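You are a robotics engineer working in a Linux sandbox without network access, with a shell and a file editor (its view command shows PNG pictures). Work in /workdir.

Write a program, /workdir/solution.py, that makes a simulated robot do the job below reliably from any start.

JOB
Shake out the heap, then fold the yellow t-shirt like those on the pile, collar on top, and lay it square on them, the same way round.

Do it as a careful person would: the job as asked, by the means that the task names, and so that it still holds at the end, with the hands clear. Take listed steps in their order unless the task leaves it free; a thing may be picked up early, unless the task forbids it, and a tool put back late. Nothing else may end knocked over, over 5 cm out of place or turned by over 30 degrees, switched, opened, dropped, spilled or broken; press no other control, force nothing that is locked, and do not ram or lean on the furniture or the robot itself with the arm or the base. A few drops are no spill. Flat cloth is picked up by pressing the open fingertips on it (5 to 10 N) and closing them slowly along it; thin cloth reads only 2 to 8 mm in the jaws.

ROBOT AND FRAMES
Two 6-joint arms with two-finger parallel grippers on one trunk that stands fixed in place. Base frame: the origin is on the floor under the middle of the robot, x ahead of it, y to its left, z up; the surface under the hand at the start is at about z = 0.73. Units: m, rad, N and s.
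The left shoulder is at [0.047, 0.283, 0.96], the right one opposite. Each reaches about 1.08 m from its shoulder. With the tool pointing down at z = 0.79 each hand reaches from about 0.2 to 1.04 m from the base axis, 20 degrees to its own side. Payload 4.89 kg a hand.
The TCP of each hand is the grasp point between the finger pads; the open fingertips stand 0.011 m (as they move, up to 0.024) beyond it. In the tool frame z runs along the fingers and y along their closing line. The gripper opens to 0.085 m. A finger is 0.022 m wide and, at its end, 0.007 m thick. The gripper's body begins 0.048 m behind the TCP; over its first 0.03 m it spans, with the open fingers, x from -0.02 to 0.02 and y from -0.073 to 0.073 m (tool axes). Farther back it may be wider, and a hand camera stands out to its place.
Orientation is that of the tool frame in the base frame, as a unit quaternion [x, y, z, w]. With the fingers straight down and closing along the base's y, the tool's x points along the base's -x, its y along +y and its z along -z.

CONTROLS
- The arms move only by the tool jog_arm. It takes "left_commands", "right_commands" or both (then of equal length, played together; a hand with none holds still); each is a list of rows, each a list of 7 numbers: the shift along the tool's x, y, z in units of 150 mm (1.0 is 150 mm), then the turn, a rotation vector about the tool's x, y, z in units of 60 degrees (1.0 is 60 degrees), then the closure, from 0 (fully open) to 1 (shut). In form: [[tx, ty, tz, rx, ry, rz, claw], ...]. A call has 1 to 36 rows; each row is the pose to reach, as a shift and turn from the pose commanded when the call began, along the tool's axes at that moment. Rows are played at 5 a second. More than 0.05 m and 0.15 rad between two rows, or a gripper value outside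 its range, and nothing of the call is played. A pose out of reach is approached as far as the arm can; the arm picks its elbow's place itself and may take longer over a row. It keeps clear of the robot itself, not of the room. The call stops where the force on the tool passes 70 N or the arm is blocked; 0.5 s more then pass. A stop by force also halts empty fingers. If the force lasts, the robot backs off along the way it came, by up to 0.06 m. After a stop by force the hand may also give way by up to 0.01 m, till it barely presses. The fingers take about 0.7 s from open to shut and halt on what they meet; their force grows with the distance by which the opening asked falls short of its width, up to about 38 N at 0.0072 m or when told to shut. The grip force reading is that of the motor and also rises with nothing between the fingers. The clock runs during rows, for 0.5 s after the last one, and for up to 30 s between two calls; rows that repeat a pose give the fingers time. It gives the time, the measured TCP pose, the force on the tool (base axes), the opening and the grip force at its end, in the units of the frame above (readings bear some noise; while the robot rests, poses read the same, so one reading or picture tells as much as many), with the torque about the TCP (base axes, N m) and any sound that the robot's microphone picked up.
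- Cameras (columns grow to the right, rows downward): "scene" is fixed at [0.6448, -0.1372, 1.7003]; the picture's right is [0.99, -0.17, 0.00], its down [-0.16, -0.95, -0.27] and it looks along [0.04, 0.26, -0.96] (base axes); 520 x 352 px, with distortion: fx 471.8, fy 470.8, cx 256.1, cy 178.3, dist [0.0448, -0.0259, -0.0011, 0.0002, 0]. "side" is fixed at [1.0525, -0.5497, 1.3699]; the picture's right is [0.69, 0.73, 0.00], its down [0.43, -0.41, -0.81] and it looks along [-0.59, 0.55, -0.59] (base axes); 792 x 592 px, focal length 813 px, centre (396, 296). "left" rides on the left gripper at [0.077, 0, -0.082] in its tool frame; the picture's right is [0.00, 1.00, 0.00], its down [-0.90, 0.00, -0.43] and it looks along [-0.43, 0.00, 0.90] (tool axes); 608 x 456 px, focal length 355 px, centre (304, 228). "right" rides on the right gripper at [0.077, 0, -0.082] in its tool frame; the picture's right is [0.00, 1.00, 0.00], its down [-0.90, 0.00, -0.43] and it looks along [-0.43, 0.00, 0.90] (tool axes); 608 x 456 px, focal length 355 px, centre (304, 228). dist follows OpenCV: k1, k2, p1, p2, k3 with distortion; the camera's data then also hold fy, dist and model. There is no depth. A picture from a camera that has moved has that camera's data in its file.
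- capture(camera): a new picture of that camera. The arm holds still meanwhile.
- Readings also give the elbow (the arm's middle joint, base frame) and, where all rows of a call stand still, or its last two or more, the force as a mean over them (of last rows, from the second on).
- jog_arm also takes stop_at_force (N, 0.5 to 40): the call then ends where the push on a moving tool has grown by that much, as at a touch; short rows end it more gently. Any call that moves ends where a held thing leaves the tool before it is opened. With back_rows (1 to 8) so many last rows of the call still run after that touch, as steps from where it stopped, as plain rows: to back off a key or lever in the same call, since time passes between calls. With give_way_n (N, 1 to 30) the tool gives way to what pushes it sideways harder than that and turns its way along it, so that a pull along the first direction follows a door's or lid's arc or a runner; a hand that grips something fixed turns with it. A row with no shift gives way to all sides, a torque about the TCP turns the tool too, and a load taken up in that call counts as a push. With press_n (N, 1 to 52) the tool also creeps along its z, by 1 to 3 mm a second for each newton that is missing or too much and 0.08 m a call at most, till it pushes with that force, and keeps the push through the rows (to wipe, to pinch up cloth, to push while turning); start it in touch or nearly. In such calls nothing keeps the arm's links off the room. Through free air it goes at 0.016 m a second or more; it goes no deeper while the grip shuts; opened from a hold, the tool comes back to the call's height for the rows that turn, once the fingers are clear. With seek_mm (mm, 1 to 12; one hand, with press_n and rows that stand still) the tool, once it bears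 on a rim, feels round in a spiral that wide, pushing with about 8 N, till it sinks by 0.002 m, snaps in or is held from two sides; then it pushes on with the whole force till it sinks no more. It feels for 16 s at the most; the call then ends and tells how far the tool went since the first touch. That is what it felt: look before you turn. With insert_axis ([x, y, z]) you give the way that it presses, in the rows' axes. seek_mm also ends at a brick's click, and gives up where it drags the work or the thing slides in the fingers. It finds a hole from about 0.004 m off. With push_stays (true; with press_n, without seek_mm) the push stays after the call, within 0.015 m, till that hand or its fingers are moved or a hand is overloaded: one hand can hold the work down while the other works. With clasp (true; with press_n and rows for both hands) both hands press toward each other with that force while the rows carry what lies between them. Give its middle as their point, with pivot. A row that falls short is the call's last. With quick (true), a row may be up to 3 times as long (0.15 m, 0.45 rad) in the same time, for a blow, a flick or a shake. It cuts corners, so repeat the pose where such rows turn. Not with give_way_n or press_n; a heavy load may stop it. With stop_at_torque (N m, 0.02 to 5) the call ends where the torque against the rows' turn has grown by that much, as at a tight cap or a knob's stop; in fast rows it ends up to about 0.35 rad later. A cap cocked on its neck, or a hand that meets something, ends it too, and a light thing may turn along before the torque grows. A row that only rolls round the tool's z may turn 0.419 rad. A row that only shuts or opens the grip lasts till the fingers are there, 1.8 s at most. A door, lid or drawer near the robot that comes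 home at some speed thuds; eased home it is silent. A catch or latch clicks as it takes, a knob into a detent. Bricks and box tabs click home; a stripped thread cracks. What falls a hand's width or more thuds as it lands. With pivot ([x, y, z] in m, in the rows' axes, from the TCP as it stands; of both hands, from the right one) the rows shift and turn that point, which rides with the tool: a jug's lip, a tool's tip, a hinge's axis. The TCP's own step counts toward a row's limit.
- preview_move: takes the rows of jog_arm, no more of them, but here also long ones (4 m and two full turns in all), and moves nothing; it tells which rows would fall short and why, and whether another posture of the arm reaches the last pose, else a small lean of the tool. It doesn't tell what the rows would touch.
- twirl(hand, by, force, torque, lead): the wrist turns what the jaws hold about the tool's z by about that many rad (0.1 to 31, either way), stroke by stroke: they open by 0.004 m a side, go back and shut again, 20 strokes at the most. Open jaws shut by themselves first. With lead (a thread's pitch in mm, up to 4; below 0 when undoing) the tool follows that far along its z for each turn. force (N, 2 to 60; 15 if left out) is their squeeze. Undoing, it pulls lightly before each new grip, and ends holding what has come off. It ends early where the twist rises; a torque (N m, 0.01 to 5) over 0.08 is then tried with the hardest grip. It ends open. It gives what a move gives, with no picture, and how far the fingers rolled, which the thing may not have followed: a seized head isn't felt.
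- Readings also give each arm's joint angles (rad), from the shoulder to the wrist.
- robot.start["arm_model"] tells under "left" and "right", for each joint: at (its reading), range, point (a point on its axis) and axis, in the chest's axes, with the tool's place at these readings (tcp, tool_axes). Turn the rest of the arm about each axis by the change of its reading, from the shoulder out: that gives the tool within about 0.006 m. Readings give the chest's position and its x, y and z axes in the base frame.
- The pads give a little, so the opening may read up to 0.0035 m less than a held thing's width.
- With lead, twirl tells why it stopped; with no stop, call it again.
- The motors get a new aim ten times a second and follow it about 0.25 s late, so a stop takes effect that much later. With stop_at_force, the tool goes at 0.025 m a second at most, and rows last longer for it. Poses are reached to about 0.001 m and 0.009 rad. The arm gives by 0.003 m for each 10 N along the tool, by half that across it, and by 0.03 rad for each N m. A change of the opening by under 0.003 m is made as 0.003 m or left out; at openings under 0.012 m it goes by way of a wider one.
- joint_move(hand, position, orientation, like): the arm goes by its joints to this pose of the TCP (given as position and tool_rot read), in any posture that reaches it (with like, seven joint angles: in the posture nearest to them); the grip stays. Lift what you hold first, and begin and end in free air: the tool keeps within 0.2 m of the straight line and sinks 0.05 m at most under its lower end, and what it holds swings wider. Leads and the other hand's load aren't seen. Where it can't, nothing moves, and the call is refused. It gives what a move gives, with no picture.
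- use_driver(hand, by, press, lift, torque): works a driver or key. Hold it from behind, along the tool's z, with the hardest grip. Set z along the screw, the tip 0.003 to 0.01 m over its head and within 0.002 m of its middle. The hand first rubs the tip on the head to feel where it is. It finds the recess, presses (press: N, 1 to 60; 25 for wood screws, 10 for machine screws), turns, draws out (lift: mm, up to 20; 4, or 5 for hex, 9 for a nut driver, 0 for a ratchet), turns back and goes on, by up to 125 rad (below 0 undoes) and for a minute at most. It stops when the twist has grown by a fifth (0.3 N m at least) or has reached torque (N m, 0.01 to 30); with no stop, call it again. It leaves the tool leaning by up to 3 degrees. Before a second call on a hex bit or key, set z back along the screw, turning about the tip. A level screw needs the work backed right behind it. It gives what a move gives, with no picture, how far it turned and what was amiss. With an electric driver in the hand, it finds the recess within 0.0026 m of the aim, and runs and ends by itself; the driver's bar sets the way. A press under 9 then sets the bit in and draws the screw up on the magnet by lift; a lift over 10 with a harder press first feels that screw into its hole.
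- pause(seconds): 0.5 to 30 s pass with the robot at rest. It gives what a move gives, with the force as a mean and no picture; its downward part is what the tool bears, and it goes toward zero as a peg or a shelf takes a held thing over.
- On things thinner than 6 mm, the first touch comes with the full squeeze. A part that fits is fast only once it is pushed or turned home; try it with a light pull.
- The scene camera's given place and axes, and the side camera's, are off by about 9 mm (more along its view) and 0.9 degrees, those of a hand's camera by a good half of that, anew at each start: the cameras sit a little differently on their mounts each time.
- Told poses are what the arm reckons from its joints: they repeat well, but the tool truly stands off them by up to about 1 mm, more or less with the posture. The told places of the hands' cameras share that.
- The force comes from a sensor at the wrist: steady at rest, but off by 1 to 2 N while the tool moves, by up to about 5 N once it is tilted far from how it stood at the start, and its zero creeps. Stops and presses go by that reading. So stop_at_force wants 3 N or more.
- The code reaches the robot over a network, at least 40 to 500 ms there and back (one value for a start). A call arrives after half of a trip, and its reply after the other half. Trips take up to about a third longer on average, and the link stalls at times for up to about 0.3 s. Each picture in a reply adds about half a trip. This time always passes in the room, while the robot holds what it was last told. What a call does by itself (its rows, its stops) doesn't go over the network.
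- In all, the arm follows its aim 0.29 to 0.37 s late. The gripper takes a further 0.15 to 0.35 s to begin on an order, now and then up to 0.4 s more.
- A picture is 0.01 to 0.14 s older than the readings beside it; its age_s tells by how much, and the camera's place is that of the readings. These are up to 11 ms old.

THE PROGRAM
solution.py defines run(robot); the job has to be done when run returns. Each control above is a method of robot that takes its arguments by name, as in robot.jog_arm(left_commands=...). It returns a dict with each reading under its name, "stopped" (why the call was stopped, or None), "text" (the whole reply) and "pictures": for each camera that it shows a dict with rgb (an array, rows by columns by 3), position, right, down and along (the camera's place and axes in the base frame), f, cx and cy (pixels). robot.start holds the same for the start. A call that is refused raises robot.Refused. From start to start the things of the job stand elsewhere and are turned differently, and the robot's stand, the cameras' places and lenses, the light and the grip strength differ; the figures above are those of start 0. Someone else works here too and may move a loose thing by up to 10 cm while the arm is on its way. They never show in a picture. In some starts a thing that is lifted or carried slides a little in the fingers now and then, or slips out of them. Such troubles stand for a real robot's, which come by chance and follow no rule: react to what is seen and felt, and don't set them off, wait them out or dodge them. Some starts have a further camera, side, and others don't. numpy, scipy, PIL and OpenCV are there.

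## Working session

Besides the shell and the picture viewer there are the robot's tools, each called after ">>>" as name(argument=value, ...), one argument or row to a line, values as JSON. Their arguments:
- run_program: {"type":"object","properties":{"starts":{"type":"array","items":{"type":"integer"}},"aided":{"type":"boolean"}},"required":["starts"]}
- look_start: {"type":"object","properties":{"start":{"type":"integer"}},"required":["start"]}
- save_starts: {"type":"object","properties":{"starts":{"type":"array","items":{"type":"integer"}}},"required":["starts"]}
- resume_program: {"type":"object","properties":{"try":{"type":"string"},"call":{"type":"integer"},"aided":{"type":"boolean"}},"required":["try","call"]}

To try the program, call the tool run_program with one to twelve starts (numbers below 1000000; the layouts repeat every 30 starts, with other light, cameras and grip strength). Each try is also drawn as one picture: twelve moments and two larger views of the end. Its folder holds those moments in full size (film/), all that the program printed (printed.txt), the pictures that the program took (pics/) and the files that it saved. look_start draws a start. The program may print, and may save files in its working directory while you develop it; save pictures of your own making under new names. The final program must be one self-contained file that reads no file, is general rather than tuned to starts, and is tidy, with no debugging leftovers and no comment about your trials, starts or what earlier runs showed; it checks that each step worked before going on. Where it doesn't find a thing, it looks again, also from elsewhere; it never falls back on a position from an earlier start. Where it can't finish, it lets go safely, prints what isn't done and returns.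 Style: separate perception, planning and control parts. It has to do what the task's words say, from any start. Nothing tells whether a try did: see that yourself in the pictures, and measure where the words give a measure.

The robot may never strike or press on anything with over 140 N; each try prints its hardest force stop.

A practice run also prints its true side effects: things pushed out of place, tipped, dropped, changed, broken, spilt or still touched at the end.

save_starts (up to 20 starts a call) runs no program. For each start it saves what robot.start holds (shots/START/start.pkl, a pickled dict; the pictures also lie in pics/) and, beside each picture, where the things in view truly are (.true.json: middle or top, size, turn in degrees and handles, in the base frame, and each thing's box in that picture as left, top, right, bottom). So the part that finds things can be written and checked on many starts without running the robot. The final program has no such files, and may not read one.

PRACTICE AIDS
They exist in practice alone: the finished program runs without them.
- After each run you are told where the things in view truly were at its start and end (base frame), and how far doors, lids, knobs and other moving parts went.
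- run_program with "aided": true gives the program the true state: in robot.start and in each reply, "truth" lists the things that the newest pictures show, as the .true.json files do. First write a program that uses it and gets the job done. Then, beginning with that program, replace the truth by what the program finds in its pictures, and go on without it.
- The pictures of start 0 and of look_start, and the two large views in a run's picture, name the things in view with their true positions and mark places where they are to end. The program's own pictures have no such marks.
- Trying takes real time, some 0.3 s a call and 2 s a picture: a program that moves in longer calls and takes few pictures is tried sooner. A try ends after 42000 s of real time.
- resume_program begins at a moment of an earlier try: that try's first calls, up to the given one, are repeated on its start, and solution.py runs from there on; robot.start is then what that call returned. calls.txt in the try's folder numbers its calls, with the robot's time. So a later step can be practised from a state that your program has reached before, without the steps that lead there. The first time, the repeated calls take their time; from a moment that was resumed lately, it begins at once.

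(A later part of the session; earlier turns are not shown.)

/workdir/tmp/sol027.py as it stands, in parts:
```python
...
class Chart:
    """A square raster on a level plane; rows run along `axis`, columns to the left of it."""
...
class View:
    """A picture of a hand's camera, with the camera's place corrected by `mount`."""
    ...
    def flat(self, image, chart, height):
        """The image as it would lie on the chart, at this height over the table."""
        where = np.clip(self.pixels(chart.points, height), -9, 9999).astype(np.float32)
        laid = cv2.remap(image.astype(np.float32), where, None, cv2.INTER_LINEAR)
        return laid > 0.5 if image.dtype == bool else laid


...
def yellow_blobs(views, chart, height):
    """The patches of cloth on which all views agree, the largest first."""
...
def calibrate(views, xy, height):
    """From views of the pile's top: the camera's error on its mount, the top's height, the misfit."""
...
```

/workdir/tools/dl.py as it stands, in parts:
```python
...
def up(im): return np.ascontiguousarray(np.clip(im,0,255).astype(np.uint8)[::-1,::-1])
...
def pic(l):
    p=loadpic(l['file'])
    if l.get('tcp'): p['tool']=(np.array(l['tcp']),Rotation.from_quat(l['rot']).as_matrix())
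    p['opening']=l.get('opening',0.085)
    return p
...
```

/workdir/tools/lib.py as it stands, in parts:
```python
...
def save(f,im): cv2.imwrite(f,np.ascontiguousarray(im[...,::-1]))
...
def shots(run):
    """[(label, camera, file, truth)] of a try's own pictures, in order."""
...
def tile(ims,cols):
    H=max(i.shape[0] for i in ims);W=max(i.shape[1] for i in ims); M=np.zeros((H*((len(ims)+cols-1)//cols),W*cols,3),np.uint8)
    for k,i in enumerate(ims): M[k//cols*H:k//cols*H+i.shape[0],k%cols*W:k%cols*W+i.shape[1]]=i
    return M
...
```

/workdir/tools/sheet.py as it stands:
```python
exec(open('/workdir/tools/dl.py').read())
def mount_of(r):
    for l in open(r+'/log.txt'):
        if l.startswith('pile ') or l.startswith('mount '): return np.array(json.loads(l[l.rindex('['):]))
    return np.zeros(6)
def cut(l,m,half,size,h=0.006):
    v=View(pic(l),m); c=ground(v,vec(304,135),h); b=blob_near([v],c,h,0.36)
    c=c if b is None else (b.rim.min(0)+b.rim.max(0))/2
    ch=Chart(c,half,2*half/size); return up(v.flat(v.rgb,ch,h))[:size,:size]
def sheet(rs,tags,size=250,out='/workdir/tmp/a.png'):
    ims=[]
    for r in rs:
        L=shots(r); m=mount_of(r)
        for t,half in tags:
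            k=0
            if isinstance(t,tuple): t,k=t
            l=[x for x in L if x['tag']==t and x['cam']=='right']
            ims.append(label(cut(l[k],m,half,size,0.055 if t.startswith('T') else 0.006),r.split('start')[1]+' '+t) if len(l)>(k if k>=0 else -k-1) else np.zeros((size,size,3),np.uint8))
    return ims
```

```bash
cd /workdir; cat solution.py | sed -n 620,1000p
```

```text
    total, links = prices[0], []
    for price, weight in zip(prices[1:], weights):
        arriving = total[:, None] + weight * steps
        links.append(arriving.argmin(0))
        total = arriving.min(0) + price
    chain = [int(total.argmin())]
    for link in reversed(links):
        chain.append(int(link[chain[-1]]))
    return total.min(), np.array(chain[::-1])


def plan_postures(ways, now, either_way):
    """Chooses how each hand faces and pitches along its way; gives the price and the ways."""
    ways = subdivide(ways, 0.08, 0.3)
    count = np.arange(len(next(iter(ways.values()))))
    weights = 0.3 / (0.001 + np.max([length(np.diff(way[:, :YAW], axis=0)) for way in ways.values()], 0))
    change = (PITCHES[:, None] - PITCHES) ** 2
    best = (math.inf, None)
    for options in itertools.product(*(list(posture_options(s, w, either_way)) for s, w in ways.items())):
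        if len(options) == 1:
            price, chain = cheapest_chain(options[0][2], change, weights)
            chains = [chain]
        else:
            (_, first, first_price), (_, second, second_price) = options
            gaps = arm_gap([part[:, :, None] for part in first], [part[:, None] for part in second])
            prices = first_price[:, :, None] + second_price[:, None] + shortfall_price(gaps)
            steps = change[:, None, :, None] + change[None, :, None, :]
            price, chain = cheapest_chain(prices.reshape(len(count), -1), steps.reshape(prices[0].size, -1), weights)
            chains = divmod(chain, len(PITCHES))
        chosen = {side: option[0][count, chain] for side, option, chain in zip(ways, options, chains)}
        price += sum(0.1 * abs(way[0, YAW] - now[side][YAW]) for side, way in chosen.items())
        if price < best[0]:
            best = (price, chosen)
    return best


def plan_hands(ways, now, sides=SIDES, either_way=True):
    """Shares one or two ways out among the hands; gives a way for each hand used."""
    ways = [np.array(way) for way in ways]
    for way in ways:
        way[:, YAW] = np.unwrap(way[:, YAW])
    orders = itertools.permutations(sides, len(ways))
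    _, plan = min((plan_postures(dict(zip(order, ways)), now, either_way) for order in orders), key=lambda p: p[0])
    if plan is None or (len(plan) == 2 and leeway(plan) < -0.03):
        raise Trouble("the cloth is out of the arms' reach")
    return plan


def camera_pose(xy, distance, yaw, pitch, up=0.26, aside=0.0):
    """The pose in which a hand's camera has xy this far off, and so far up and right in its picture."""
    aimed = pose((0, 0), 0, yaw, pitch)
    tcp, rot = frames(aimed)
    sight = rot @ unit(vec(-0.43, 0, 0.9) + up * vec(0.9, 0, 0.43) + vec(0, aside, 0))
    aimed[:YAW] = vec(*xy, TABLE) - distance * sight - tcp - rot @ vec(0.077, 0, -0.082)
    return aimed


def plan_look(xy, distance, yaws=(0.0,), pitch=-0.15, up=0.18, aside=0.0):
    """The right hand's pose to look at xy, leaning no more than its reach demands."""
    options = np.array([camera_pose(xy, distance, yaw, pitch + lean, up, aside)
                        for lean in sorted(np.arange(-0.8, 0.9, 0.05), key=abs) for yaw in yaws])
    return options[np.minimum(skeleton("right", options)[2], 0.01).argmax()]


# ---------------------------------------------------------------- planning: the cloth's ways

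HOVER = 0.075                       # height of the fingertips before they go down to pinch
SHIRT_LENGTH = 0.4                  # rough length of the open shirt, for how high to hang it
TONGUES = vec(0.175, 0.145, 0.205)  # likely distances from the towing hand to where the shirt turns
TOW_LEAN = 0.25                     # the towing hand's roll toward its way
TOW_PEAK = 0.08                     # its greatest height over the pile
TOW_SLOPE = 0.85                    # how steeply it comes down at the end
TOW_DRIFT = 0.075                   # how far the shirt turns as it settles
TOW_LAG = 0.08                      # how far it lags in its turn when its print hangs out of sight
HELD_IN = 0.017                     # how far inside the corner it is held


class Layout:
    """Where on the table the shirt is laid, so that it lies clear and both arms reach it.

    The shaken shirt is laid from `line` away from the robot. Then it is spread with the middle of
    its hem at `foot`, facing `angle`. The first fold draws it by `pull` toward the robot."""

    def __init__(self, table, pile):
        near, left = table[:, 0].min(), table[:, 1].max()
        clear = pile.corners(0.025)[:, 1].max()
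        self.line = vec(max(near + 0.08, 0.42), min(left - 0.27, max(0.0, clear + 0.26)))
        angle, pull, x, y = (grid.ravel() for grid in np.meshgrid(
            np.radians([90, 85, 80, 75, 70]), [0.0, 0.08, 0.12], near + np.arange(0.23, 0.5, 0.01),
            left - np.arange(0.03, 0.3, 0.01)))

        def places(*points):
            down, out, pulled = np.array(points).T[..., None]
            out = out - pulled * pull
            return np.stack([x - down * np.cos(angle) + out * np.sin(angle),
                             y - down * np.sin(angle) - out * np.cos(angle)], -1)

        lying = places((0, -0.16, 0), (0.3, -0.22, 0), (0.38, -0.1, 0), (0.3, 0.22, 0), (0.41, 0.07, 0),
                       (-0.02, -0.09, 1), (0.38, -0.09, 1))
        grips = {"left": places((0, 0.15, 1), (0.37, -0.08, 1), (0.33, -0.15, 0), (0, -0.15, 0)),
                 "right": places((0, 0.12, 0), (-0.03, 0.08, 1), (0.3, 0.21, 1), (0.3, -0.21, 1))}
        spans = np.concatenate([length(grips[side] - SHOULDERS[side][:2]) for side in SIDES])
        room = np.minimum(np.minimum(lying[..., 0] - near, left - lying[..., 1]), lying[..., 1] - clear).min(0)
        stretch = np.maximum(spans - 0.84, 0) + np.maximum(0.36 - spans, 0)
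        price = (10 * np.maximum(0.025 - room, 0) + np.maximum(0.05 - room, 0) + 20 * (stretch ** 2).sum(0)
                 + 0.1 * spans.max(0) + 0.9 * pull + 0.1 * angle)
        best = price.argmin()
        self.foot, self.angle, self.pull = vec(x[best], y[best]), angle[best], pull[best]

    def pull_needed(self, shirt):
        pull = self.pull + (shirt.at(-shirt.length / 2) - self.foot) @ shirt.across
        return pull if self.pull and pull > 0.03 else 0.0


def raised(row, rise):
    return row + rise * np.eye(8)[H]


def pinch(xy, closing, gap, height=0.0, pitch=0.0, hover=HOVER):
    """Down onto the cloth with open fingers, which then shut along the direction `closing`."""
    down = pose(xy, height, heading(closing) - math.pi / 2, pitch, 0.0, gap)
    return [raised(down, rise) for rise in (hover, 0.022, 0.006, 0.0, 0.0)] + [down + np.eye(8)[SHUT]]


def release(last, back=0.03):
    """Opens the fingers and draws them off the cloth along their own line, parting them so that none clings."""
    opened = last * (1 - np.eye(8)[SHUT])
    drawn = opened.copy()
    drawn[:YAW] -= back * frames(last)[1][:, 2]
    drawn[GAP] *= 1.3
    return [opened, drawn, raised(drawn, 0.06) + 0.015 * np.eye(8)[GAP]]


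def stroke_out(last, outward):
    """Opens the fingers and strokes the edge that they held flat."""
    return [last * (1 - np.eye(8)[SHUT])] + [
        pose(last[:H] + far * outward, height, last[YAW], last[PITCH], 0.3 * last[ROLL], gap)
        for far, height, gap in ((0.012, 0.008, 0.026), (0.055, 0.008, 0.042), (0.055, 0.088, 0.06))]


def taut(middle, angle, half, height, pitch, rolls=(0.0, 0.0)):
    """Two hands that face each other with the cloth between them, their fingers closing along `angle`."""
    across = left_of(direction(angle))
    return [pose(middle + sign * half * across, height, angle - sign * math.pi / 2, pitch, sign * roll, 0.03, True)
            for sign, roll in zip((1, -1), rolls)]


def carried(grips, stages):
    """The two hands' ways from their pinches through these stages to the release."""
    return [[*grip, *poses, *release(poses[-1])] for grip, poses in zip(grips, zip(*stages))]


def shake_ways(ends, line):
    """Takes the heap by two ends, lifts and stretches it, and lays it with the held line at `line`."""
    grips = [pinch(tip + 0.022 * inward, left_of(inward), 0.042, -0.0005, 0.25, hover=0.17) for tip, inward in ends]
    middle, half = (ends[0][0] + ends[1][0]) / 2, 0.47 * SHIRT_LENGTH
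    angle = heading(ends[0][0] - ends[1][0]) - math.pi / 2
    return carried(grips, [
        taut(middle, angle, 0.11, 0.05, 0.3), taut(middle, angle / 2, 0.15, 0.18, 0.45),
        taut(line + vec(0.3, 0), 0, half, 0.37, 0.7), taut(line + vec(0.33, 0), 0, half, 0.29, 0.7),
        taut(line + vec(0.03, 0), 0, half, 0.03, 0.6), taut(line, 0, half, 0.012, 0.6)])


def spread_ways(hem, layout):
    """Hangs the shirt up by its hem's corners and lays it down flat, the hem last."""
    across = unit(hem[0] - hem[1])
    inward, half = left_of(across), length(hem[0] - hem[1]) / 2 - 0.011
    grips = [pinch(corner + 0.028 * inward - sign * 0.011 * across, -sign * inward, 0.04, -0.0005, 0.3)
             for corner, sign in zip(hem, (1, -1))]
    start, middle, ahead = heading(-inward), hem.mean(0), direction(layout.angle)
    angle, rolls, drop = start + wrap(layout.angle - start), vec(-0.8, 0.3), SHIRT_LENGTH - 0.02
    line = layout.foot - 0.025 * ahead
    landing = line - (drop + 0.02) * ahead
    return carried(grips, [
        taut(middle + 0.04 * inward, start, half, 0.04, 0.3), taut(middle + 0.12 * inward, start, half, 0.2, 0.4),
        taut((middle + 0.25 * inward + landing) / 2, start + 0.35 * (angle - start), half, drop + 0.04, 0.4, rolls / 3),
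        taut(landing + 0.01 * ahead, angle, half, drop + 0.05, 0.4, rolls),
        taut(landing, angle, half, drop, 0.4, rolls),
        taut(line - 0.04 * ahead, angle, half, 0.04, 0.4), taut(line, angle, half, 0.006, 0.3)])


def sleeve_way(shirt, sign):
    """Strokes a sleeve that lies on the back out over the side."""
    yaw = heading(shirt.axis) - math.pi / 2
    return [pose(shirt.at(0.17 * shirt.length, sign * (shirt.width / 2 + out)), height, yaw, gap=0.035)
            for out, height in ((-0.09, HOVER), (-0.09, 0.007), (-0.05, 0.007), (0.0, 0.014), (0.08, 0.009),
                                (0.08, HOVER))]


def fold_way(grip, toward, depth, gap, press, land, arch, pitch, points, pull=0.0, hover=HOVER):
    """Pinches the cloth at `grip`, draws it back by `pull`, and lays it over a crease `depth` further in."""
    way = pinch(grip, toward, gap, press, pitch, hover)
    yaw, start, flap = way[0][YAW], grip - pull * toward, depth - gap / 2
    if pull:
        way += [pose(xy, 0.012, yaw, pitch, 0, gap, True) for xy in (grip - 0.01 * toward, start)]
    for part in np.arange(1, points + 1) / points:
        angle = math.pi * part
        way.append(pose(start + toward * flap * (1 - math.cos(angle)), arch * flap * math.sin(angle) + land * part,
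                        yaw, pitch, -0.7 * part ** 1.5, 0.022, True))
    return way


def side_fold_ways(shirt, blob, sign, width, pull):
    """Lays the hem's corner and the sleeve of one side onto the back, as far as they still stick out.

    A short sleeve is pleated and is pinched nearer its root; a long one has slack, which a pull draws out.
    The second side makes up for a first that lies too wide."""
    rim, crease = shirt.local(blob.rim) * vec(1, sign), width / 2 - 0.005
    hem = np.append(rim[abs(rim[:, 1] - shirt.width / 2 + 0.025) < 0.015, 0], 0.0)
    corner = float(np.clip(np.percentile(hem, 3) + shirt.length / 2, -0.006, 0.02)) + 0.016 - shirt.length / 2
    upper = rim[rim[:, 0] > 0]
    reach = upper @ vec(0.15, 0.99)
    sleeve = upper[reach > reach.max() - 0.004, 0].mean() - 0.003
    slack = np.interp(sleeve_reach(shirt, blob, sign), (0.043, 0.055), (-0.002, 0.002 + 0.12 * pull))
    ways = []
    for along, further, press, land, facing in ((corner, 0.004, -0.001, 0.008, 1), (sleeve, slack, 0.0, 0.012, -1)):
        out = extent(shirt, blob, along, sign, 0.008) - 0.01
        if sign > 0:
            further += np.clip(extent(shirt, blob, along, -1, 0.008) - width / 2 - 0.01, 0, 0.02)
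        if out > crease + 0.03:
            way = fold_way(shirt.at(along, sign * out), -sign * shirt.across, out - crease + further, 0.03, press,
                           land, 0.65, 0.2 * facing * sign, 6, pull)
            ways.append(way + release(way[-1]))
    return ways


def cross_fold_ways(strip, blob, size):
    """Lays the collar's end of the strip over the hem's, so that the collar's part gets this length."""
    crease = np.percentile(strip.local(blob.rim)[:, 0], 98) - size - 0.03
    ways = []
    for sign in (1, -1):
        along, across = shoulder(strip, blob, sign, 0.018) - vec(0.025, 0)
        way = fold_way(strip.at(along, across), -strip.axis, along - crease, 0.035, 0.0, 0.012, 0.6, -0.3 * sign, 8,
                       hover=0.045)
        ways.append(way + stroke_out(way[-1], 0.3 * sign * strip.across - strip.axis))
    return ways


def distance_to_go(way):
    return np.append(np.cumsum(length(np.diff(way[:, :H], axis=0))[::-1])[::-1], 0.0)


class Tow:
    """Drawing the folded shirt by a corner of its crease, like a trailer, till it lies on the pile.

    The shirt turns as if on an axle some way behind the grip; as that tongue's length is known only
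    roughly, the track is chosen to serve for several."""

    def __init__(self, packet, pile, sign):
        self.packet, self.pile = packet, pile
        self.spot = vec(HELD_IN - packet.length / 2, sign * (packet.width / 2 - HELD_IN))
        self.grip = packet.at(*self.spot)
        self.trail = heading(packet.centre - self.grip)
        self.drift = TOW_DRIFT if length(packet.centre - pile.centre) > 0.04 else 0.0
        legs = int(np.clip(length(packet.centre - pile.centre) / 0.03, 3, 12))
        bounds = np.array([(0.005, 1.6)] + [(-0.8, 0.8)] * legs).T
        guess = vec(length(packet.centre - pile.centre) + 0.01, *np.zeros(legs))
        self.steering = least_squares(self.misfit, guess, bounds=bounds, max_nfev=40, ftol=1e-4).x
        end = self.track(self.steering)[-1]
        self.outcome = packet.placed(self.spot, end[:2], heading(packet.axis) + end[2] + self.drift - self.trail)

    def track(self, steering):
        """For a length and the angles of pull: the grip's places, each with the trail for each tongue."""
        step = steering[0] / len(steering[1:])
        rows = [vec(*self.grip, *np.full(len(TONGUES), self.trail))]
        for angle in steering[1:]:
            back = rows[-1][2] + angle
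            trails = back + 2 * np.arctan(np.tan((rows[-1][2:] - back) / 2) * np.exp(-step / TONGUES))
            rows.append(vec(*(rows[-1][:2] - step * direction(back)), *trails))
        return np.array(rows)

    def poses(self, track):
        """The hand stays steep enough to see the print, tilts for more reach, and leans to lay the corner down.

        It is highest while the shirt's tail climbs the pile, which a flat pull would drag along."""
        top, places, trails, to_go = self.pile.height, track[:, :2], track[:, 2], distance_to_go(track)
        from_pile = np.minimum.accumulate(self.pile.distance(places))
        heights = np.interp(from_pile, (-0.055, 0.03, 0.15), (top + TOW_PEAK, top + 0.03, 0.03))
        heights = np.minimum(heights, top + 0.013 + TOW_SLOPE * to_go)
        out = places - SHOULDERS["right"][:2]
        tilts, bearings = np.interp(length(out), (0.7, 0.9), (0, 0.8)), trails - np.arctan2(out[:, 1], out[:, 0])
        pitches = tilts * np.sin(bearings)
        rolls = np.interp(to_go, (0, 0.05), (0.6, TOW_LEAN)) - tilts * np.maximum(-np.cos(bearings), 0)
        return np.array([pose(xy, height, trail - math.pi / 2, pitch, roll, 0.035, True)
                         for xy, height, trail, pitch, roll in zip(places, heights, trails, pitches, rolls)])

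    def misfit(self, steering):
        """Off the pile, sharp steering (which skews the shirt if it comes late), a long track, poor reach."""
        track = self.track(steering)
        place, trails = track[-1, :2], track[-1, 2:] + self.drift
        centres = place + length(self.spot) * np.stack([np.cos(trails), np.sin(trails)], -1)
        turns = wrap(trails - self.trail + heading(self.packet.axis) - heading(self.pile.axis))
        late = np.exp(-distance_to_go(track)[1:] / 0.1)
        errors = [(centres - self.pile.at(0.005, -0.004)).ravel() / 0.005, turns / 0.05,
                  (0.8 + 2 * late) * steering[1:], 1.5 * np.diff(steering[1:]), steering[:1] / 0.4]
        if self.pile.distance(self.grip) > 0:
            errors.append(np.maximum(0.015 - skeleton("right", self.poses(track))[2][1:], 0) / 0.003)
        return np.concatenate(errors)

    def way(self):
        return subdivide({"right": self.poses(self.track(self.steering))}, 0.03, 0.2)["right"]

    def first_way(self, floor):
        """The way with the pinch before it, from which the hand comes to its lean by degrees."""
        way, trail = self.way(), direction(self.trail)
        way[:, PITCH:GAP] *= np.minimum(1, (distance_to_go(way)[0] - distance_to_go(way)) / 0.08)[:, None]
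        return [*pinch(self.grip - 0.01 * trail, trail, 0.052, floor + 0.003), *way[1:]]


# ---------------------------------------------------------------- control: the hands

class Hands:
    """Plays ways of poses on the robot and keeps track of where the hands are."""

    def __init__(self, robot):
        self.robot, self.reading = robot, robot.start
        self.now = {side: self.measured(side, pose((0, 0), 0)) for side in SIDES}

    def holds(self, side):
        return 0.0008 < self.reading[side + "_opening"] < 0.016

    def measured(self, side, like):
        rot = Rotation.from_quat(self.reading[side + "_tool_rot"]).as_matrix()
        return pose_of(vec(*self.reading[side + "_position"]), rot, like)

    def commands(self, side, way):
        (start, *tcps), (turned, *rots) = frames(np.array([self.now[side], *way]))
        return [[*map(float, turned.T @ (tcp - start) / 0.15),
                 *map(float, Rotation.from_matrix(turned.T @ rot).as_rotvec() / (math.pi / 3)),
                 float(np.clip(1 - (1 - row[SHUT]) * row[GAP] / WIDE_OPEN, 0, 1))]
                for tcp, rot, row in zip(tcps, rots, way)]

    def jog(self, rows, options):
        """One call of jog_arm; tells whether it ran to its end."""
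        commands = {side + "_commands": self.commands(side, way) for side, way in rows.items()}
        self.reading = self.robot.jog_arm(**commands, **options)
        cut_short = bool(self.reading["stopped"]) or "hand out of reach" in self.reading["text"]
        for side, way in rows.items():
            actual = self.measured(side, way[-1])
            free = not way[-1, SHUT] and way[-1, H] > 0.09
            astray = free and length(actual[:YAW] - way[-1, :YAW]) > 0.002
            self.now[side] = actual if cut_short or astray else way[-1].copy()
            if cut_short:
                self.now[side][SHUT] = self.reading[side + "_opening"] < 0.016
        return not cut_short

    def play(self, ways, step=0.044, **options):
        """Moves the hands along their ways; tells whether they got to the end."""
        rows = subdivide({side: np.array([self.now[side], *way]) for side, way in ways.items()}, step, 0.13)
        return all(self.jog({side: way[first:first + 36] for side, way in rows.items()}, options)
                   for first in range(1, len(next(iter(rows.values()))), 36))

    def travel(self, goals):
        """Takes the empty hands through free air to these poses."""
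        for _ in range(3):
            if self.play(plan_travel(self.now, goals)):
                return
        raise Trouble("an arm does not get where it should")

    def carry(self, ways, step=0.035, **options):
        if not self.play(ways, step, **options):
            raise self.cut_short()

    def cut_short(self):
        return Mishap(f"the move was cut short ({self.reading['stopped'] or 'out of reach'})")

    def lost_hold(self):
        return "left the tool" in str(self.reading["stopped"])

    def check_grip(self, sides):
        if not all(self.holds(side) for side in sides):
            raise Mishap("a hand has no cloth")

    def let_go(self):
        """Sets down what the hands hold, opens them and lifts them clear."""
        ways = {}
        for side, now in self.now.items():
            if now[SHUT] or now[H] < HOVER:
                low = raised(now, min(0.0, 0.1 - now[H]) if self.holds(side) else 0.0)
                opened = low * (1 - np.eye(8)[SHUT])
                ways[side] = [low, opened, raised(opened, max(0.02, 0.15 - low[H]))]
```

```bash
cd /workdir; cat solution.py | sed -n 1000,1320p
```

```text
                ways[side] = [low, opened, raised(opened, max(0.02, 0.15 - low[H]))]
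        if ways:
            self.play(ways)

    def picture(self):
        picture = self.robot.capture(camera="right")["pictures"]["right"]
        tool = frames(self.measured("right", self.now["right"]))
        return {**picture, "tool": tool, "opening": self.reading["right_opening"]}


# ---------------------------------------------------------------- control: looking

# Places of the hand for a search, and slants for measuring the pile: distance, yaw, pitch, up, aside.
OVERVIEWS = ((0.48, -0.6), (0.5, -0.08), (0.62, -0.45), (0.55, 0.12), (0.4, -0.88), (0.38, -0.3))
PILE_VIEWS = ((0.45, -1.3, -0.05, 0.25, 0.0), (0.3, -0.3, 0.5, 0.35, 0.3),
              (0.3, 0.3, -0.4, 0.2, -0.3), (0.47, 1.57, -0.05, 0.35, 0.25))


class Eye:
    """Takes the right hand's camera where it sees things."""

    def __init__(self, hands):
        self.hands, self.mount, self.overviews = hands, np.zeros(6), []

    def view(self):
        return View(self.hands.picture(), self.mount)

    def view_from(self, goal, y):
        self.hands.travel({"right": goal, "left": parked("left", y)})
        return self.view()

    def above(self, xy, size):
        return self.view_from(plan_look(xy, size / 0.76, (0.0, 1.57)), xy[1])

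    def search(self, wanted, name, first=0):
        """Looks over the table from one place after another; gives the middle of the cloth that is wanted."""
        for place in OVERVIEWS[first:] + OVERVIEWS[:first]:
            self.overviews.append(self.view_from(pose(place, 0.5, 0, -0.05), max(0.1, place[1])))
            for blob in yellow_blobs(self.overviews[-1:], Chart((0.7, -0.3), 0.85, 0.004), 0.03):
                if wanted(blob):
                    return blob.centre
        raise Trouble(f"the {name} is not to be seen")

    def pile(self):
        """Finds and measures the pile, and by it the camera's error."""
        for attempt in range(3):
            xy = self.search(lambda blob: blob.fill > 0.84 and 0.025 < blob.area < 0.055 and blob.centre[1] < -0.25,
                             "pile", 2 * attempt % len(OVERVIEWS))
            views = [self.view_from(plan_look(xy, distance, (yaw,), *aim), 0.1) for distance, yaw, *aim in PILE_VIEWS]
            views.append(self.overviews[-1])
            mount, height, misfit = calibrate(views, xy, 0.04)
            pile = pile_top(views, xy, height) if misfit < 2 else None
            if pile:
                self.mount = mount
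                return pile, chest_print(views[0], pile.centre, pile.axis, height)
        raise Trouble("the pile cannot be measured")

    def find_shirt(self, pile):
        return self.search(lambda blob: blob.area > 0.015 and pile.distance(blob.centre) > 0.08, "shirt", 1)

    def shirt(self, xy, size, height, pile):
        """A view of the whole shirt, which is expected round xy, and its blob."""
        for _ in range(4):
            view = self.above(xy, size)
            blobs = [b for b in yellow_blobs([view], Chart(xy, 0.44), height) if pile.distance(b.centre) > 0.08]
            if blobs and blobs[0].whole:
                return view, blobs[0]
            xy, size = blobs[0].centre if blobs else self.find_shirt(pile), min(0.56, size + 0.08)
        raise Trouble("the shirt is not to be seen whole")


# ---------------------------------------------------------------- control: the job

TRIES = 4
TOLERANCE = 0.025  # how far a corner of the shirt may lie off the pile's


class Job:
    """The steps of the job; each looks, acts and looks again till its part is done."""

    def __init__(self, robot):
        self.hands = Hands(robot)
        self.eye = Eye(self.hands)
        self.deeper = 0.0
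        self.pile = self.pile_print = self.layout = None
        self.place = self.shirt = self.blob = None

    def attempt(self, action, *arguments):
        """Tells whether the action went through; if not, the hands are left open and clear."""
        try:
            action(*arguments)
            return True
        except Mishap as mishap:
            print(f"Looking again, as {mishap}.")
            self.hands.let_go()
            return False

    def look(self, xy, size, height=0.004):
        view, self.blob = self.eye.shirt(xy, size, height, self.pile)
        return view

    def grasp(self, ways, sides=SIDES, on_pile=False):
        """Follows the ways till the fingers hold the cloth; gives the rest of them."""
        hands = self.hands
        plan = plan_hands(ways, hands.now, sides, either_way=len(sides) == 2 or on_pile)
        hands.travel({side: way[0] for side, way in plan.items()})
        if "right" in plan and not on_pile and outline_shift(self.eye.view(), self.blob, plan["right"][0, :H]) > 0.015:
            raise Mishap("the shirt has been moved")
        shut = int(next(iter(plan.values()))[:, SHUT].argmax())
        deeper = 0.0 if on_pile else self.deeper
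        hands.carry({side: raised(way[1:shut + 1], -deeper) for side, way in plan.items()}, 0.044)
        if not all(map(hands.holds, plan)):
            self.deeper = min(self.deeper + 0.0015, 0.006)
        hands.check_grip(plan)
        return {side: way[shut + 1:] for side, way in plan.items()}

    def move_cloth(self, ways, step=0.035):
        """Follows the ways; if a hand loses its cloth, the other goes on when well on its way, else back."""
        hands, rest = self.hands, self.grasp(ways)
        if hands.play(rest, step):
            return
        if not hands.lost_hold():
            raise hands.cut_short()
        side, way = next(iter(rest.items()))
        held = way[way[:, SHUT] > 0, :YAW]
        reached = int(length(held - hands.now[side][:YAW]).argmin())
        if reached < len(held) / 2:
            hands.carry({side: [*way[reached::-1], *release(way[0])] for side, way in rest.items()}, step)
            raise Mishap("a hand has lost its cloth")
        hands.carry({side: way[reached + 1:] for side, way in rest.items()}, step)

    def survey(self):
        """Finds the pile and the heap, and chooses where on the table to work."""
        self.pile, self.pile_print = self.eye.pile()
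        self.place = self.eye.find_shirt(self.pile)
        self.layout = Layout(table_top(self.eye.overviews, self.pile), self.pile)

    def shake(self, size):
        """Lifts the heap by its two ends, shakes it and lays it down stretched."""
        hands, xy = self.hands, self.place
        views = [self.eye.view_from(plan_look(xy, size / 0.76, (0.4,), -0.15, 0.25, aside), xy[1])
                 for aside in (0.2, -0.1)]
        self.blob = blob_near(views, xy, 0.004)
        if self.blob is None or not self.blob.whole:
            raise Mishap("the heap is not where it was")
        rest = self.grasp(shake_ways(sorted(farthest_ends(self.blob), key=lambda end: -end[0][1]), self.layout.line))
        top = int(rest["right"][:, H].argmax())
        hands.carry({side: way[:top + 1] for side, way in rest.items()}, 0.044)
        hands.carry({side: [raised(way[top], rise) for rise in (-0.06, 0.03, -0.06, 0.03, 0, 0)]
                     for side, way in rest.items()}, 0.14, quick=True)
        hands.check_grip(SIDES)
        hands.carry({side: way[top + 1:] for side, way in rest.items()}, 0.04)

    def stroke_sleeve(self, sign):
        way = plan_hands([sleeve_way(self.shirt, sign)], self.hands.now, ("right",))["right"]
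        self.hands.travel({"right": way[0]})
        self.hands.carry({"right": way[1:]}, 0.025)

    def lay_out_sleeves(self):
        """Strokes a sleeve that lies on the back off it; tells whether both sleeves show then."""
        for sign in (-1, 1, -1, 1):
            if sleeve_reach(self.shirt, self.blob, sign) < 0.03:
                before = self.blob
                self.attempt(self.stroke_sleeve, sign)
                self.look(self.shirt.centre, 0.55)
                self.shirt = follow(self.shirt, before, self.blob, -sign)
        return min(sleeve_reach(self.shirt, self.blob, sign) for sign in (-1, 1)) > 0.015

    def shake_out(self):
        """Shakes the heap till its hem shows, then spreads the shirt by the hem till it lies open."""
        layout, size, hem, hem_side, spread = self.layout, 0.32, None, None, False
        for _ in range(2 * TRIES):
            if hem is None:
                spread = False
                if self.attempt(self.shake, size):
                    self.place, hem_side = layout.line + vec(0.14, 0), vec(1, 0)
            elif self.attempt(self.move_cloth, spread_ways(hem, layout), 0.04):
                hem_side, spread = direction(layout.angle), True
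                self.place = layout.foot - 0.2 * hem_side
            view = self.look(self.place, 0.5 if spread else 0.42)
            self.place, size = self.blob.centre, self.blob.length + 0.08
            hem = None if hem_side is None else find_hem(self.blob, hem_side)
            if spread and hem is not None:
                self.shirt = spread_shirt(self.blob, hem)
                if lies_open(self.shirt, self.blob):
                    if chest_print(view, self.shirt.centre, self.shirt.axis, 0.004):
                        raise Trouble("the shirt lies face up")
                    if self.lay_out_sleeves():
                        return
        raise Trouble("the shirt does not come to lie open")

    def fold_side(self, sign):
        """Folds one side in, till nothing of it sticks out."""
        for tries_left in range(TRIES, -1, -1):
            pull = self.layout.pull_needed(self.shirt) if sign < 0 else 0.0
            ways = side_fold_ways(self.shirt, self.blob, sign, self.pile.width, pull)
            if not ways:
                return
            if tries_left:
                before = self.blob
                self.attempt(self.move_cloth, ways)
                aside, size = (0.05, 0.42) if sign < 0 else (0.0, 0.36)
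                self.look(self.shirt.at(0, aside - pull), size, 0.006)
                self.shirt = follow(self.shirt, before, self.blob, -sign)
        raise Trouble("a side does not stay folded")

    def fold_end(self):
        """Takes the collar's end over onto the hem's; gives the box round what lies there then."""
        box = straight_sides(self.blob.rim, self.shirt.axis)
        self.attempt(self.move_cloth, cross_fold_ways(box, self.blob, self.pile.length), 0.04)
        self.look(box.at(-0.13), 0.33, height=0.012)
        box = straight_sides(self.blob.rim, self.shirt.axis)
        self.shirt = self.shirt.placed((0, 0), box.centre, heading(box.axis))
        return box

    def fold(self):
        """Lays both sides onto the back, and then the collar's end over the hem's."""
        for _ in range(TRIES):
            self.fold_side(-1)
            self.fold_side(1)
            packet = self.fold_end()
            if packet.length < 0.8 * self.shirt.length:
                break
        if not is_neat(packet, self.blob, self.pile):
            raise Trouble("the shirt does not come to lie neatly folded")

    def confirm_pile(self):
        """Measures the pile anew if it has been moved."""
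        pile = self.pile
        seen = chest_print(self.eye.above(pile.centre, 0.33), pile.centre, pile.axis, pile.height)
        if not seen or not self.pile_print or abs(seen[0].corners() - self.pile_print[0].corners()).max() > 0.006:
            self.pile, self.pile_print = self.eye.pile()

    def tow(self, tow, dot):
        """Draws the shirt onto the pile, steering by where the print's dot trails behind the hand."""
        hands, sign, to_dot = self.hands, np.sign(tow.spot[1]), dot - tow.spot
        on_pile = self.pile.distance(tow.grip) < 0
        way = self.grasp([tow.first_way((self.pile.height + 0.008) * on_pile)], ("right",), on_pile)["right"]
        for to_go in () if on_pile else (0.26, 0.17, 0.11, 0.05):
            ahead = distance_to_go(way) > to_go
            if ahead.sum() < 2:
                continue
            hands.carry({"right": way[ahead]})
            hands.check_grip(["right"])
            way, grip = way[~ahead], hands.now["right"]
            expected = grip[YAW] + math.pi / 2 + heading(to_dot) - heading(-tow.spot)
            bearing = dot_bearing(self.eye.view(), grip[:YAW] + vec(0, 0, TABLE), length(to_dot), expected)
            angle = (expected - TOW_LAG if bearing is None else bearing) - heading(to_dot)
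            tow = Tow(tow.packet.placed(tow.spot, grip[:H], angle), self.pile, sign)
            way = plan_hands([tow.way()], hands.now, ("right",), either_way=False)["right"][1:]
        hands.carry({"right": [*way, *release(way[-1], 0.045)]})

    def measure_packet(self, xy, axis):
        """The folded shirt on the table, and the place of the print's dot in its frame."""
        view = self.look(xy, 0.33, height=0.012)
        packet = straight_sides(self.blob.rim, axis)
        seen = chest_print(view, packet.centre, packet.axis, 0.025)
        if not seen:
            raise Trouble("the folded shirt does not show its front")
        return packet, packet.local(seen[1])

    def find_packet(self, packet, dot):
        """Where the folded shirt lies now, told by its print; and how far any cloth reaches beyond the pile."""
        pile = self.pile
        for xy in (pile.centre, self.hands.now["right"][:H], packet.centre):
            view = self.eye.above(xy, 0.36)
            seen = chest_print(view, xy, pile.axis, pile.height + 0.028)
            if seen:
                overhang = pile.distance(blob_near([view], seen[1], pile.height + 0.015).rim).max()
                return packet.placed(dot, seen[1], heading(seen[0].axis)), overhang
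        raise Trouble("the folded shirt is not to be seen")

    def stack(self):
        """Tows the folded shirt onto the pile, and draws it straight there if need be."""
        self.confirm_pile()
        xy, axis = self.shirt.centre, -self.shirt.axis
        for _ in range(TRIES):
            packet, dot = self.measure_packet(xy, axis)
            if self.attempt(self.tow, Tow(packet, self.pile, -1), dot):
                break
            hand = self.hands.now["right"]
            if self.pile.distance(hand[:H]) < 0.02:
                break
            trail = hand[YAW] + math.pi / 2
            xy, axis = hand[:H] + 0.11 * direction(trail), direction(trail - math.atan2(packet.width, packet.length))
        else:
            raise Trouble("the folded shirt does not stay in the hand")
        for tries_left in range(TRIES - 1, -1, -1):
            packet, overhang = self.find_packet(packet, dot)
            error = off_square(packet, self.pile)
            if error < TOLERANCE or not tries_left:
                break
            tows = [tow for tow in (Tow(packet, self.pile, sign) for sign in (1, -1))
                    if self.pile.distance(tow.grip) < -0.005 and off_square(tow.outcome, self.pile) < error - 0.005]
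            if not tows:
                break
            self.attempt(self.tow, min(tows, key=lambda tow: off_square(tow.outcome, self.pile)), dot)
        if max(error, overhang - 0.005) > TOLERANCE:
            raise Trouble(f"a corner lies {max(error, overhang):.3f} m off the pile's")


def run(robot):
    job = Job(robot)
    steps = ((job.survey, "finding the pile and the heap"), (job.shake_out, "shaking out the heap"),
             (job.fold, "folding the shirt"), (job.stack, "laying it square on the pile"))
    for done, (step, _) in enumerate(steps):
        try:
            step()
        except Exception as trouble:  # whatever ends the job, the hands must let go
            print(f"Not done: {', '.join(name for _, name in steps[done:])}; {trouble}.")
            with contextlib.suppress(robot.Refused):
                job.hands.let_go()
            return
    print("The shirt lies folded on the pile.")
```

```bash
cd /workdir; cat tools/dl.py; cat tools/ed.py; cat tmp/judge.py; ls runs; ls shots | head -50
```

```text
import sys, json, glob, pickle, os, re
sys.path.insert(0,'/workdir/tools')
for m in sorted(glob.glob('/workdir/src/[a-f]_*.py')): exec(open(m).read())

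def loadpic(f):
    p=json.load(open(f.replace('.png','.json')))
    for k in ('position','right','down','along','dist'):
        if k in p: p[k]=np.array(p[k],float)
    p['rgb']=cv2.imread(f)[...,::-1].copy()
    return p
def save(f,im): cv2.imwrite(f,np.ascontiguousarray(np.clip(im,0,255).astype(np.uint8)[...,::-1]))
def label(im,t,y=14):
    im=np.ascontiguousarray(np.clip(im,0,255).astype(np.uint8)); cv2.putText(im,t,(3,y),0,0.45,(255,0,0),1); return im
def tile(ims,cols,s=1):
    H=max(i.shape[0] for i in ims);W=max(i.shape[1] for i in ims); M=np.zeros((H*((len(ims)+cols-1)//cols),W*cols,3),np.uint8)
    for k,i in enumerate(ims): M[k//cols*H:k//cols*H+i.shape[0],k%cols*W:k%cols*W+i.shape[1]]=i
    return M if s==1 else cv2.resize(M,None,fx=s,fy=s,interpolation=cv2.INTER_AREA)
def shots(run):
    files=sorted(f for f in glob.glob(f'{run}/pics/*.png') if not os.path.basename(f).startswith('000_'))
    L=[json.loads(l) for l in open(f'{run}/pics.jsonl')] if os.path.exists(f'{run}/pics.jsonl') else []
    for l,f in zip(L,files[-len(L):]): l['file']=f
    return L
def shirt(l): return ([t for t in l['truth'] or [] if t['name'].startswith('yellow')]+[None])[0]
def up(im): return np.ascontiguousarray(np.clip(im,0,255).astype(np.uint8)[::-1,::-1])
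def px(ch,xy):
    c=2*ch.middle-ch.cell_of(np.asarray(xy,float)[...,:2]); return np.round(c[...,::-1]).astype(int)
def dot(im,ch,xy,col=(255,0,0),r=2): cv2.circle(im,tuple(int(v) for v in px(ch,xy)),r,col,-1)
def poly(im,ch,pts,col=(255,0,0),closed=True): cv2.polylines(im,[px(ch,pts).astype(np.int32)],closed,col,1)
def runs(n): return sorted(glob.glob(f'/workdir/runs/{n:03d}_start*'),key=lambda s:int(re.findall(r'start(\d+)',s)[0]))

def pic(l):
    p=loadpic(l['file'])
    if l.get('tcp'): p['tool']=(np.array(l['tcp']),Rotation.from_quat(l['rot']).as_matrix())
    p['opening']=l.get('opening',0.085)
    return p
def ground(v,px,h):
    r=v.ray(px); return v.position[:2]+r[:2]*(TABLE+h-v.position[2])/r[2]
def sub(f,a,b):
    f='/workdir/src/'+f; s=open(f).read(); assert s.count(a)==1,(f,a,s.count(a)); open(f,'w').write(s.replace(a,b))
def between(f,a,b,new):
    f='/workdir/src/'+f; s=open(f).read(); i=s.index(a); j=s.index(b,i+1) if b else len(s); open(f,'w').write(s[:i]+new+s[j:])
exec(open('/workdir/tools/dl.py').read())
CAM=np.array([[0,1,0],[-0.9023,0,-0.4311],[-0.4311,0,0.9023]])
def load(f):
    p=loadpic(f); A=np.array([p['right'],p['down'],p['along']]); rot=A.T@CAM
    p['tool']=(p['position']-rot@vec(0.077,0,-0.082),rot); p['opening']=0.085; return p
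ims=[]; ends=[]
for r in runs(int(sys.argv[1])):
    s=r.split('start')[1]
    F=[f for f in sorted(glob.glob(r+'/pics/*_right.png')) if not os.path.basename(f).startswith('000')]
    V=[View(load(f)) for f in F[:10]]
    k=next(i for i,v in enumerate(V) if v.position[2]<1.29)
    b=[b for b in yellow_blobs([V[k-1]],Chart((0.7,-0.3),0.85,0.004),0.03) if b.fill>0.84 and 0.025<b.area<0.055 and b.centre[1]<-0.25][0]
    views=V[k:k+4]+[V[k-1]]; m,h,mis=calibrate(views,b.centre,0.04); P=pile_top(views,b.centre,h)
    B=Box(P.at(0.003,-0.001),P.axis,(0.229,0.189))
    v=View(load(F[int(sys.argv[2]) if len(sys.argv)>2 else -1]),m); size=330; ch=Chart(P.centre,0.17,0.34/size,P.axis)
    im=up(v.flat(v.rgb,ch,0.058))[:size,:size].copy(); poly(im,ch,B.corners(),(255,0,0)); poly(im,ch,B.corners(0.025),(0,0,255)); ims.append(label(im,s))
    blob=blob_near([v],P.centre,0.058,0.25,0.001)
    if blob is None or P.distance(blob.centre)>0: print(s,'not on the pile'); continue
    loc=B.local(blob.rim); lo,hi=loc.min(0),loc.max(0); half=vec(B.length,B.width)/2
    K=straight_sides(blob.rim,P.axis); pr=chest_print(v,P.centre,P.axis,0.07)
    print(s,'size %3.0f x %3.0f'%tuple(1000*(hi-lo)),'| past the edges: collar %3.0f left %3.0f crease %3.0f right %3.0f'%(*(1000*(hi-half)),*(1000*(-lo-half))),
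          '| turn %2.0f'%math.degrees(wrap(heading(K.axis)-heading(P.axis))),'| past own sides %2.0f'%(1000*K.distance(blob.rim).max()),'fill %.2f'%blob.fill,
          '| dot',pr and (1000*B.local(pr[1])).round(),'|',len(F),'pics',open(r+'/printed.txt').read().strip().replace('\n',' / ')[:90])
save('/workdir/tmp/j.png',tile(ims,4))
004_start0
005_start0
006_start14
006_start24
006_start28
006_start8
007_start13
007_start14
007_start15
007_start20
007_start23
007_start24
007_start25
007_start27
007_start28
007_start29
007_start7
007_start8
008_start0
008_start1
008_start10
008_start11
008_start2
008_start3
008_start4
008_start5
008_start6
008_start7
008_start8
008_start9
009_start0
009_start10
009_start11
009_start13
009_start16
009_start18
009_start2
009_start23
009_start4
009_start6
009_start7
009_start9
010_start13
010_start14
010_start15
010_start20
010_start23
010_start24
010_start25
010_start27
010_start28
010_start3
010_start7
010_start8
011_start27
012_start13
013_start0
013_start1
013_start11
013_start14
013_start16
013_start18
013_start19
013_start2
013_start23
013_start4
013_start6
013_start9
014_start0
014_start13
014_start14
014_start16
014_start18
014_start2
014_start23
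014_start26
014_start5
014_start6
014_start7
014_start8
015_start0
015_start14
015_start16
015_start18
015_start2
015_start20
015_start23
015_start26
015_start5
015_start6
015_start7
015_start8
016_start1
016_start14
016_start16
016_start18
016_start19
016_start2
016_start20
016_start23
016_start26
016_start5
016_start7
016_start9
017_start10
017_start12
017_start16
017_start17
017_start18
017_start2
017_start21
017_start27
017_start29
017_start3
017_start4
017_start9
018_start18
020_start122
020_start16
020_start18
020_start2
020_start20
020_start23
020_start32
020_start5
020_start62
020_start7
020_start8
020_start92
021_start30
021_start31
021_start36
021_start41
021_start43
021_start44
021_start45
021_start49
021_start52
021_start54
021_start55
021_start58
022_start1003
022_start1012
022_start1027
022_start1034
022_start1046
022_start1058
022_start1061
022_start1075
022_start1080
022_start1099
022_start1116
022_start1129
023_start2012
023_start2013
023_start2014
023_start2015
023_start2019
023_start2026
023_start2027
023_start2028
023_start2030
023_start2031
023_start2033
023_start2037
024_start3000
024_start3001
024_start3006
024_start3007
024_start3008
024_start3010
024_start3011
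024_start3012
024_start3013
024_start3014
024_start3015
024_start3019
025_start3019
026_start3019
027_start3012
027_start3019
027_start4022
027_start4033
027_start4036
027_start4039
027_start4042
027_start4044
027_start4045
027_start4046
027_start4048
027_start4049
028_start4042
029_start3012
030_start4042
0
1
10
11
12
122
13
14
15
16
17
18
19
2
20
21
22
23
24
25
26
27
28
29
3
32
4
5
6
62
7
8
9
92
```

```bash
cd /workdir; cat > tmp/y1.py <<'EOF'
exec(open('/workdir/tools/sheet.py').read())
r='/workdir/runs/030_start4042'
L=shots(r)
print([(l['tag'],l['cam']) for l in L])
V=[View(pic(l)) for l in L[:5]]; views=V[1:5]+[V[0]]
b=[b for b in yellow_blobs([V[0]],Chart((0.7,-0.3),0.85,0.004),0.03) if b.fill>0.84 and 0.025<b.area<0.055 and b.centre[1]<-0.25][0]
m,h,mis=calibrate(views,b.centre,0.04)
print(m,h,mis)
ch=Chart(b.centre,0.18,0.0012)
ims=[];ys=[]
for v in views:
    r_,g,bl=np.moveaxis(v.rgb,-1,0); y=(np.minimum(r_,g)-bl)/(r_+g+bl+12)
    ims.append(up(v.flat(v.rgb,ch,h-0.008)))
    Y=v.flat(y,ch,h-0.008)
    ys.append(up(cv2.applyColorMap(np.clip(Y/0.4*255,0,255).astype(np.uint8),cv2.COLORMAP_JET)[...,::-1]))
    print('median',np.median(y[v.yellow]), np.percentile(y[v.yellow],[1,5,25,75,95]))
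save('/workdir/tmp/a.png',tile(ims+ys,5))
EOF
python3 tmp/y1.py
```

```text
[('survey', 'right'), ('survey', 'right'), ('survey', 'right'), ('survey', 'right'), ('survey', 'right'), ('survey', 'right'), ('F2', 'right'), ('X', 'right'), ('X', 'right')]
[-0.00064615  0.00024377 -0.00502923 -0.00104043 -0.00337946  0.00027426] 0.04238480614859841 0.26259967790730343
median 0.19941029 [0.16680248 0.17918467 0.19490975 0.20204611 0.20455398]
median 0.19267043 [0.16196285 0.16785418 0.1833805  0.1988097  0.20286097]
median 0.19948979 [0.16544051 0.17806209 0.19404617 0.20261577 0.20608582]
median 0.19832057 [0.16484186 0.17419726 0.18955513 0.20237901 0.20568833]
median 0.19854933 [0.16695717 0.17982181 0.19403482 0.2019883  0.20726566]
```

View /workdir/tmp/a.png

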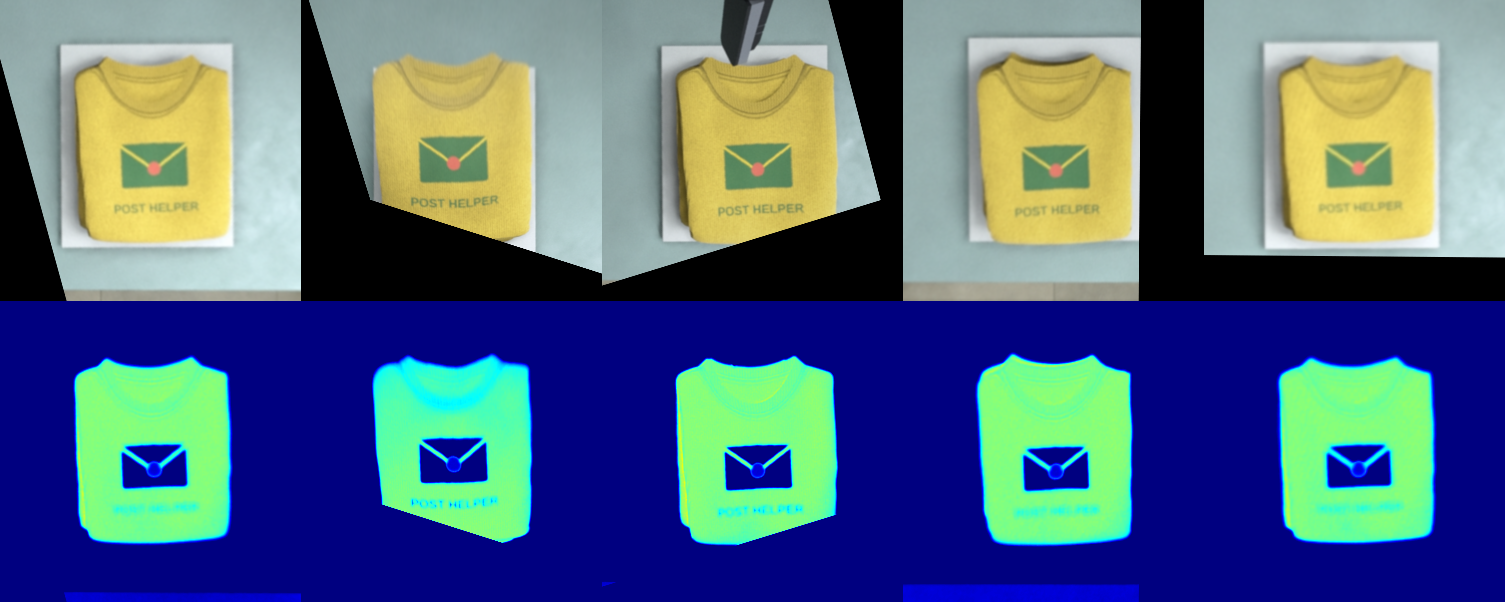

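```bash
cd /workdir; ls shots/0 shots/0/pics; ls runs/028_start4042 runs/029_start3012; ls runs/027_start4042; ls runs/*/pics 2>/dev/null | grep -c png; df -h /workdir | tail -1; nproc
```

```text
shots/0:
pics
start.pkl

shots/0/pics:
000_left.json
000_left.png
000_left.true.json
000_right.json
000_right.png
000_right.true.json
000_scene.json
000_scene.png
000_scene.true.json
000_side.json
000_side.png
000_side.true.json
runs/028_start4042:
calls.txt
film
film.png
pics
printed.txt
solution.py

runs/029_start3012:
calls.txt
film
film.png
pics
printed.txt
solution.py
calls.txt
film.png
printed.txt
solution.py
12
/dev/vda        252G  2.0G   80G   3% /
2
```

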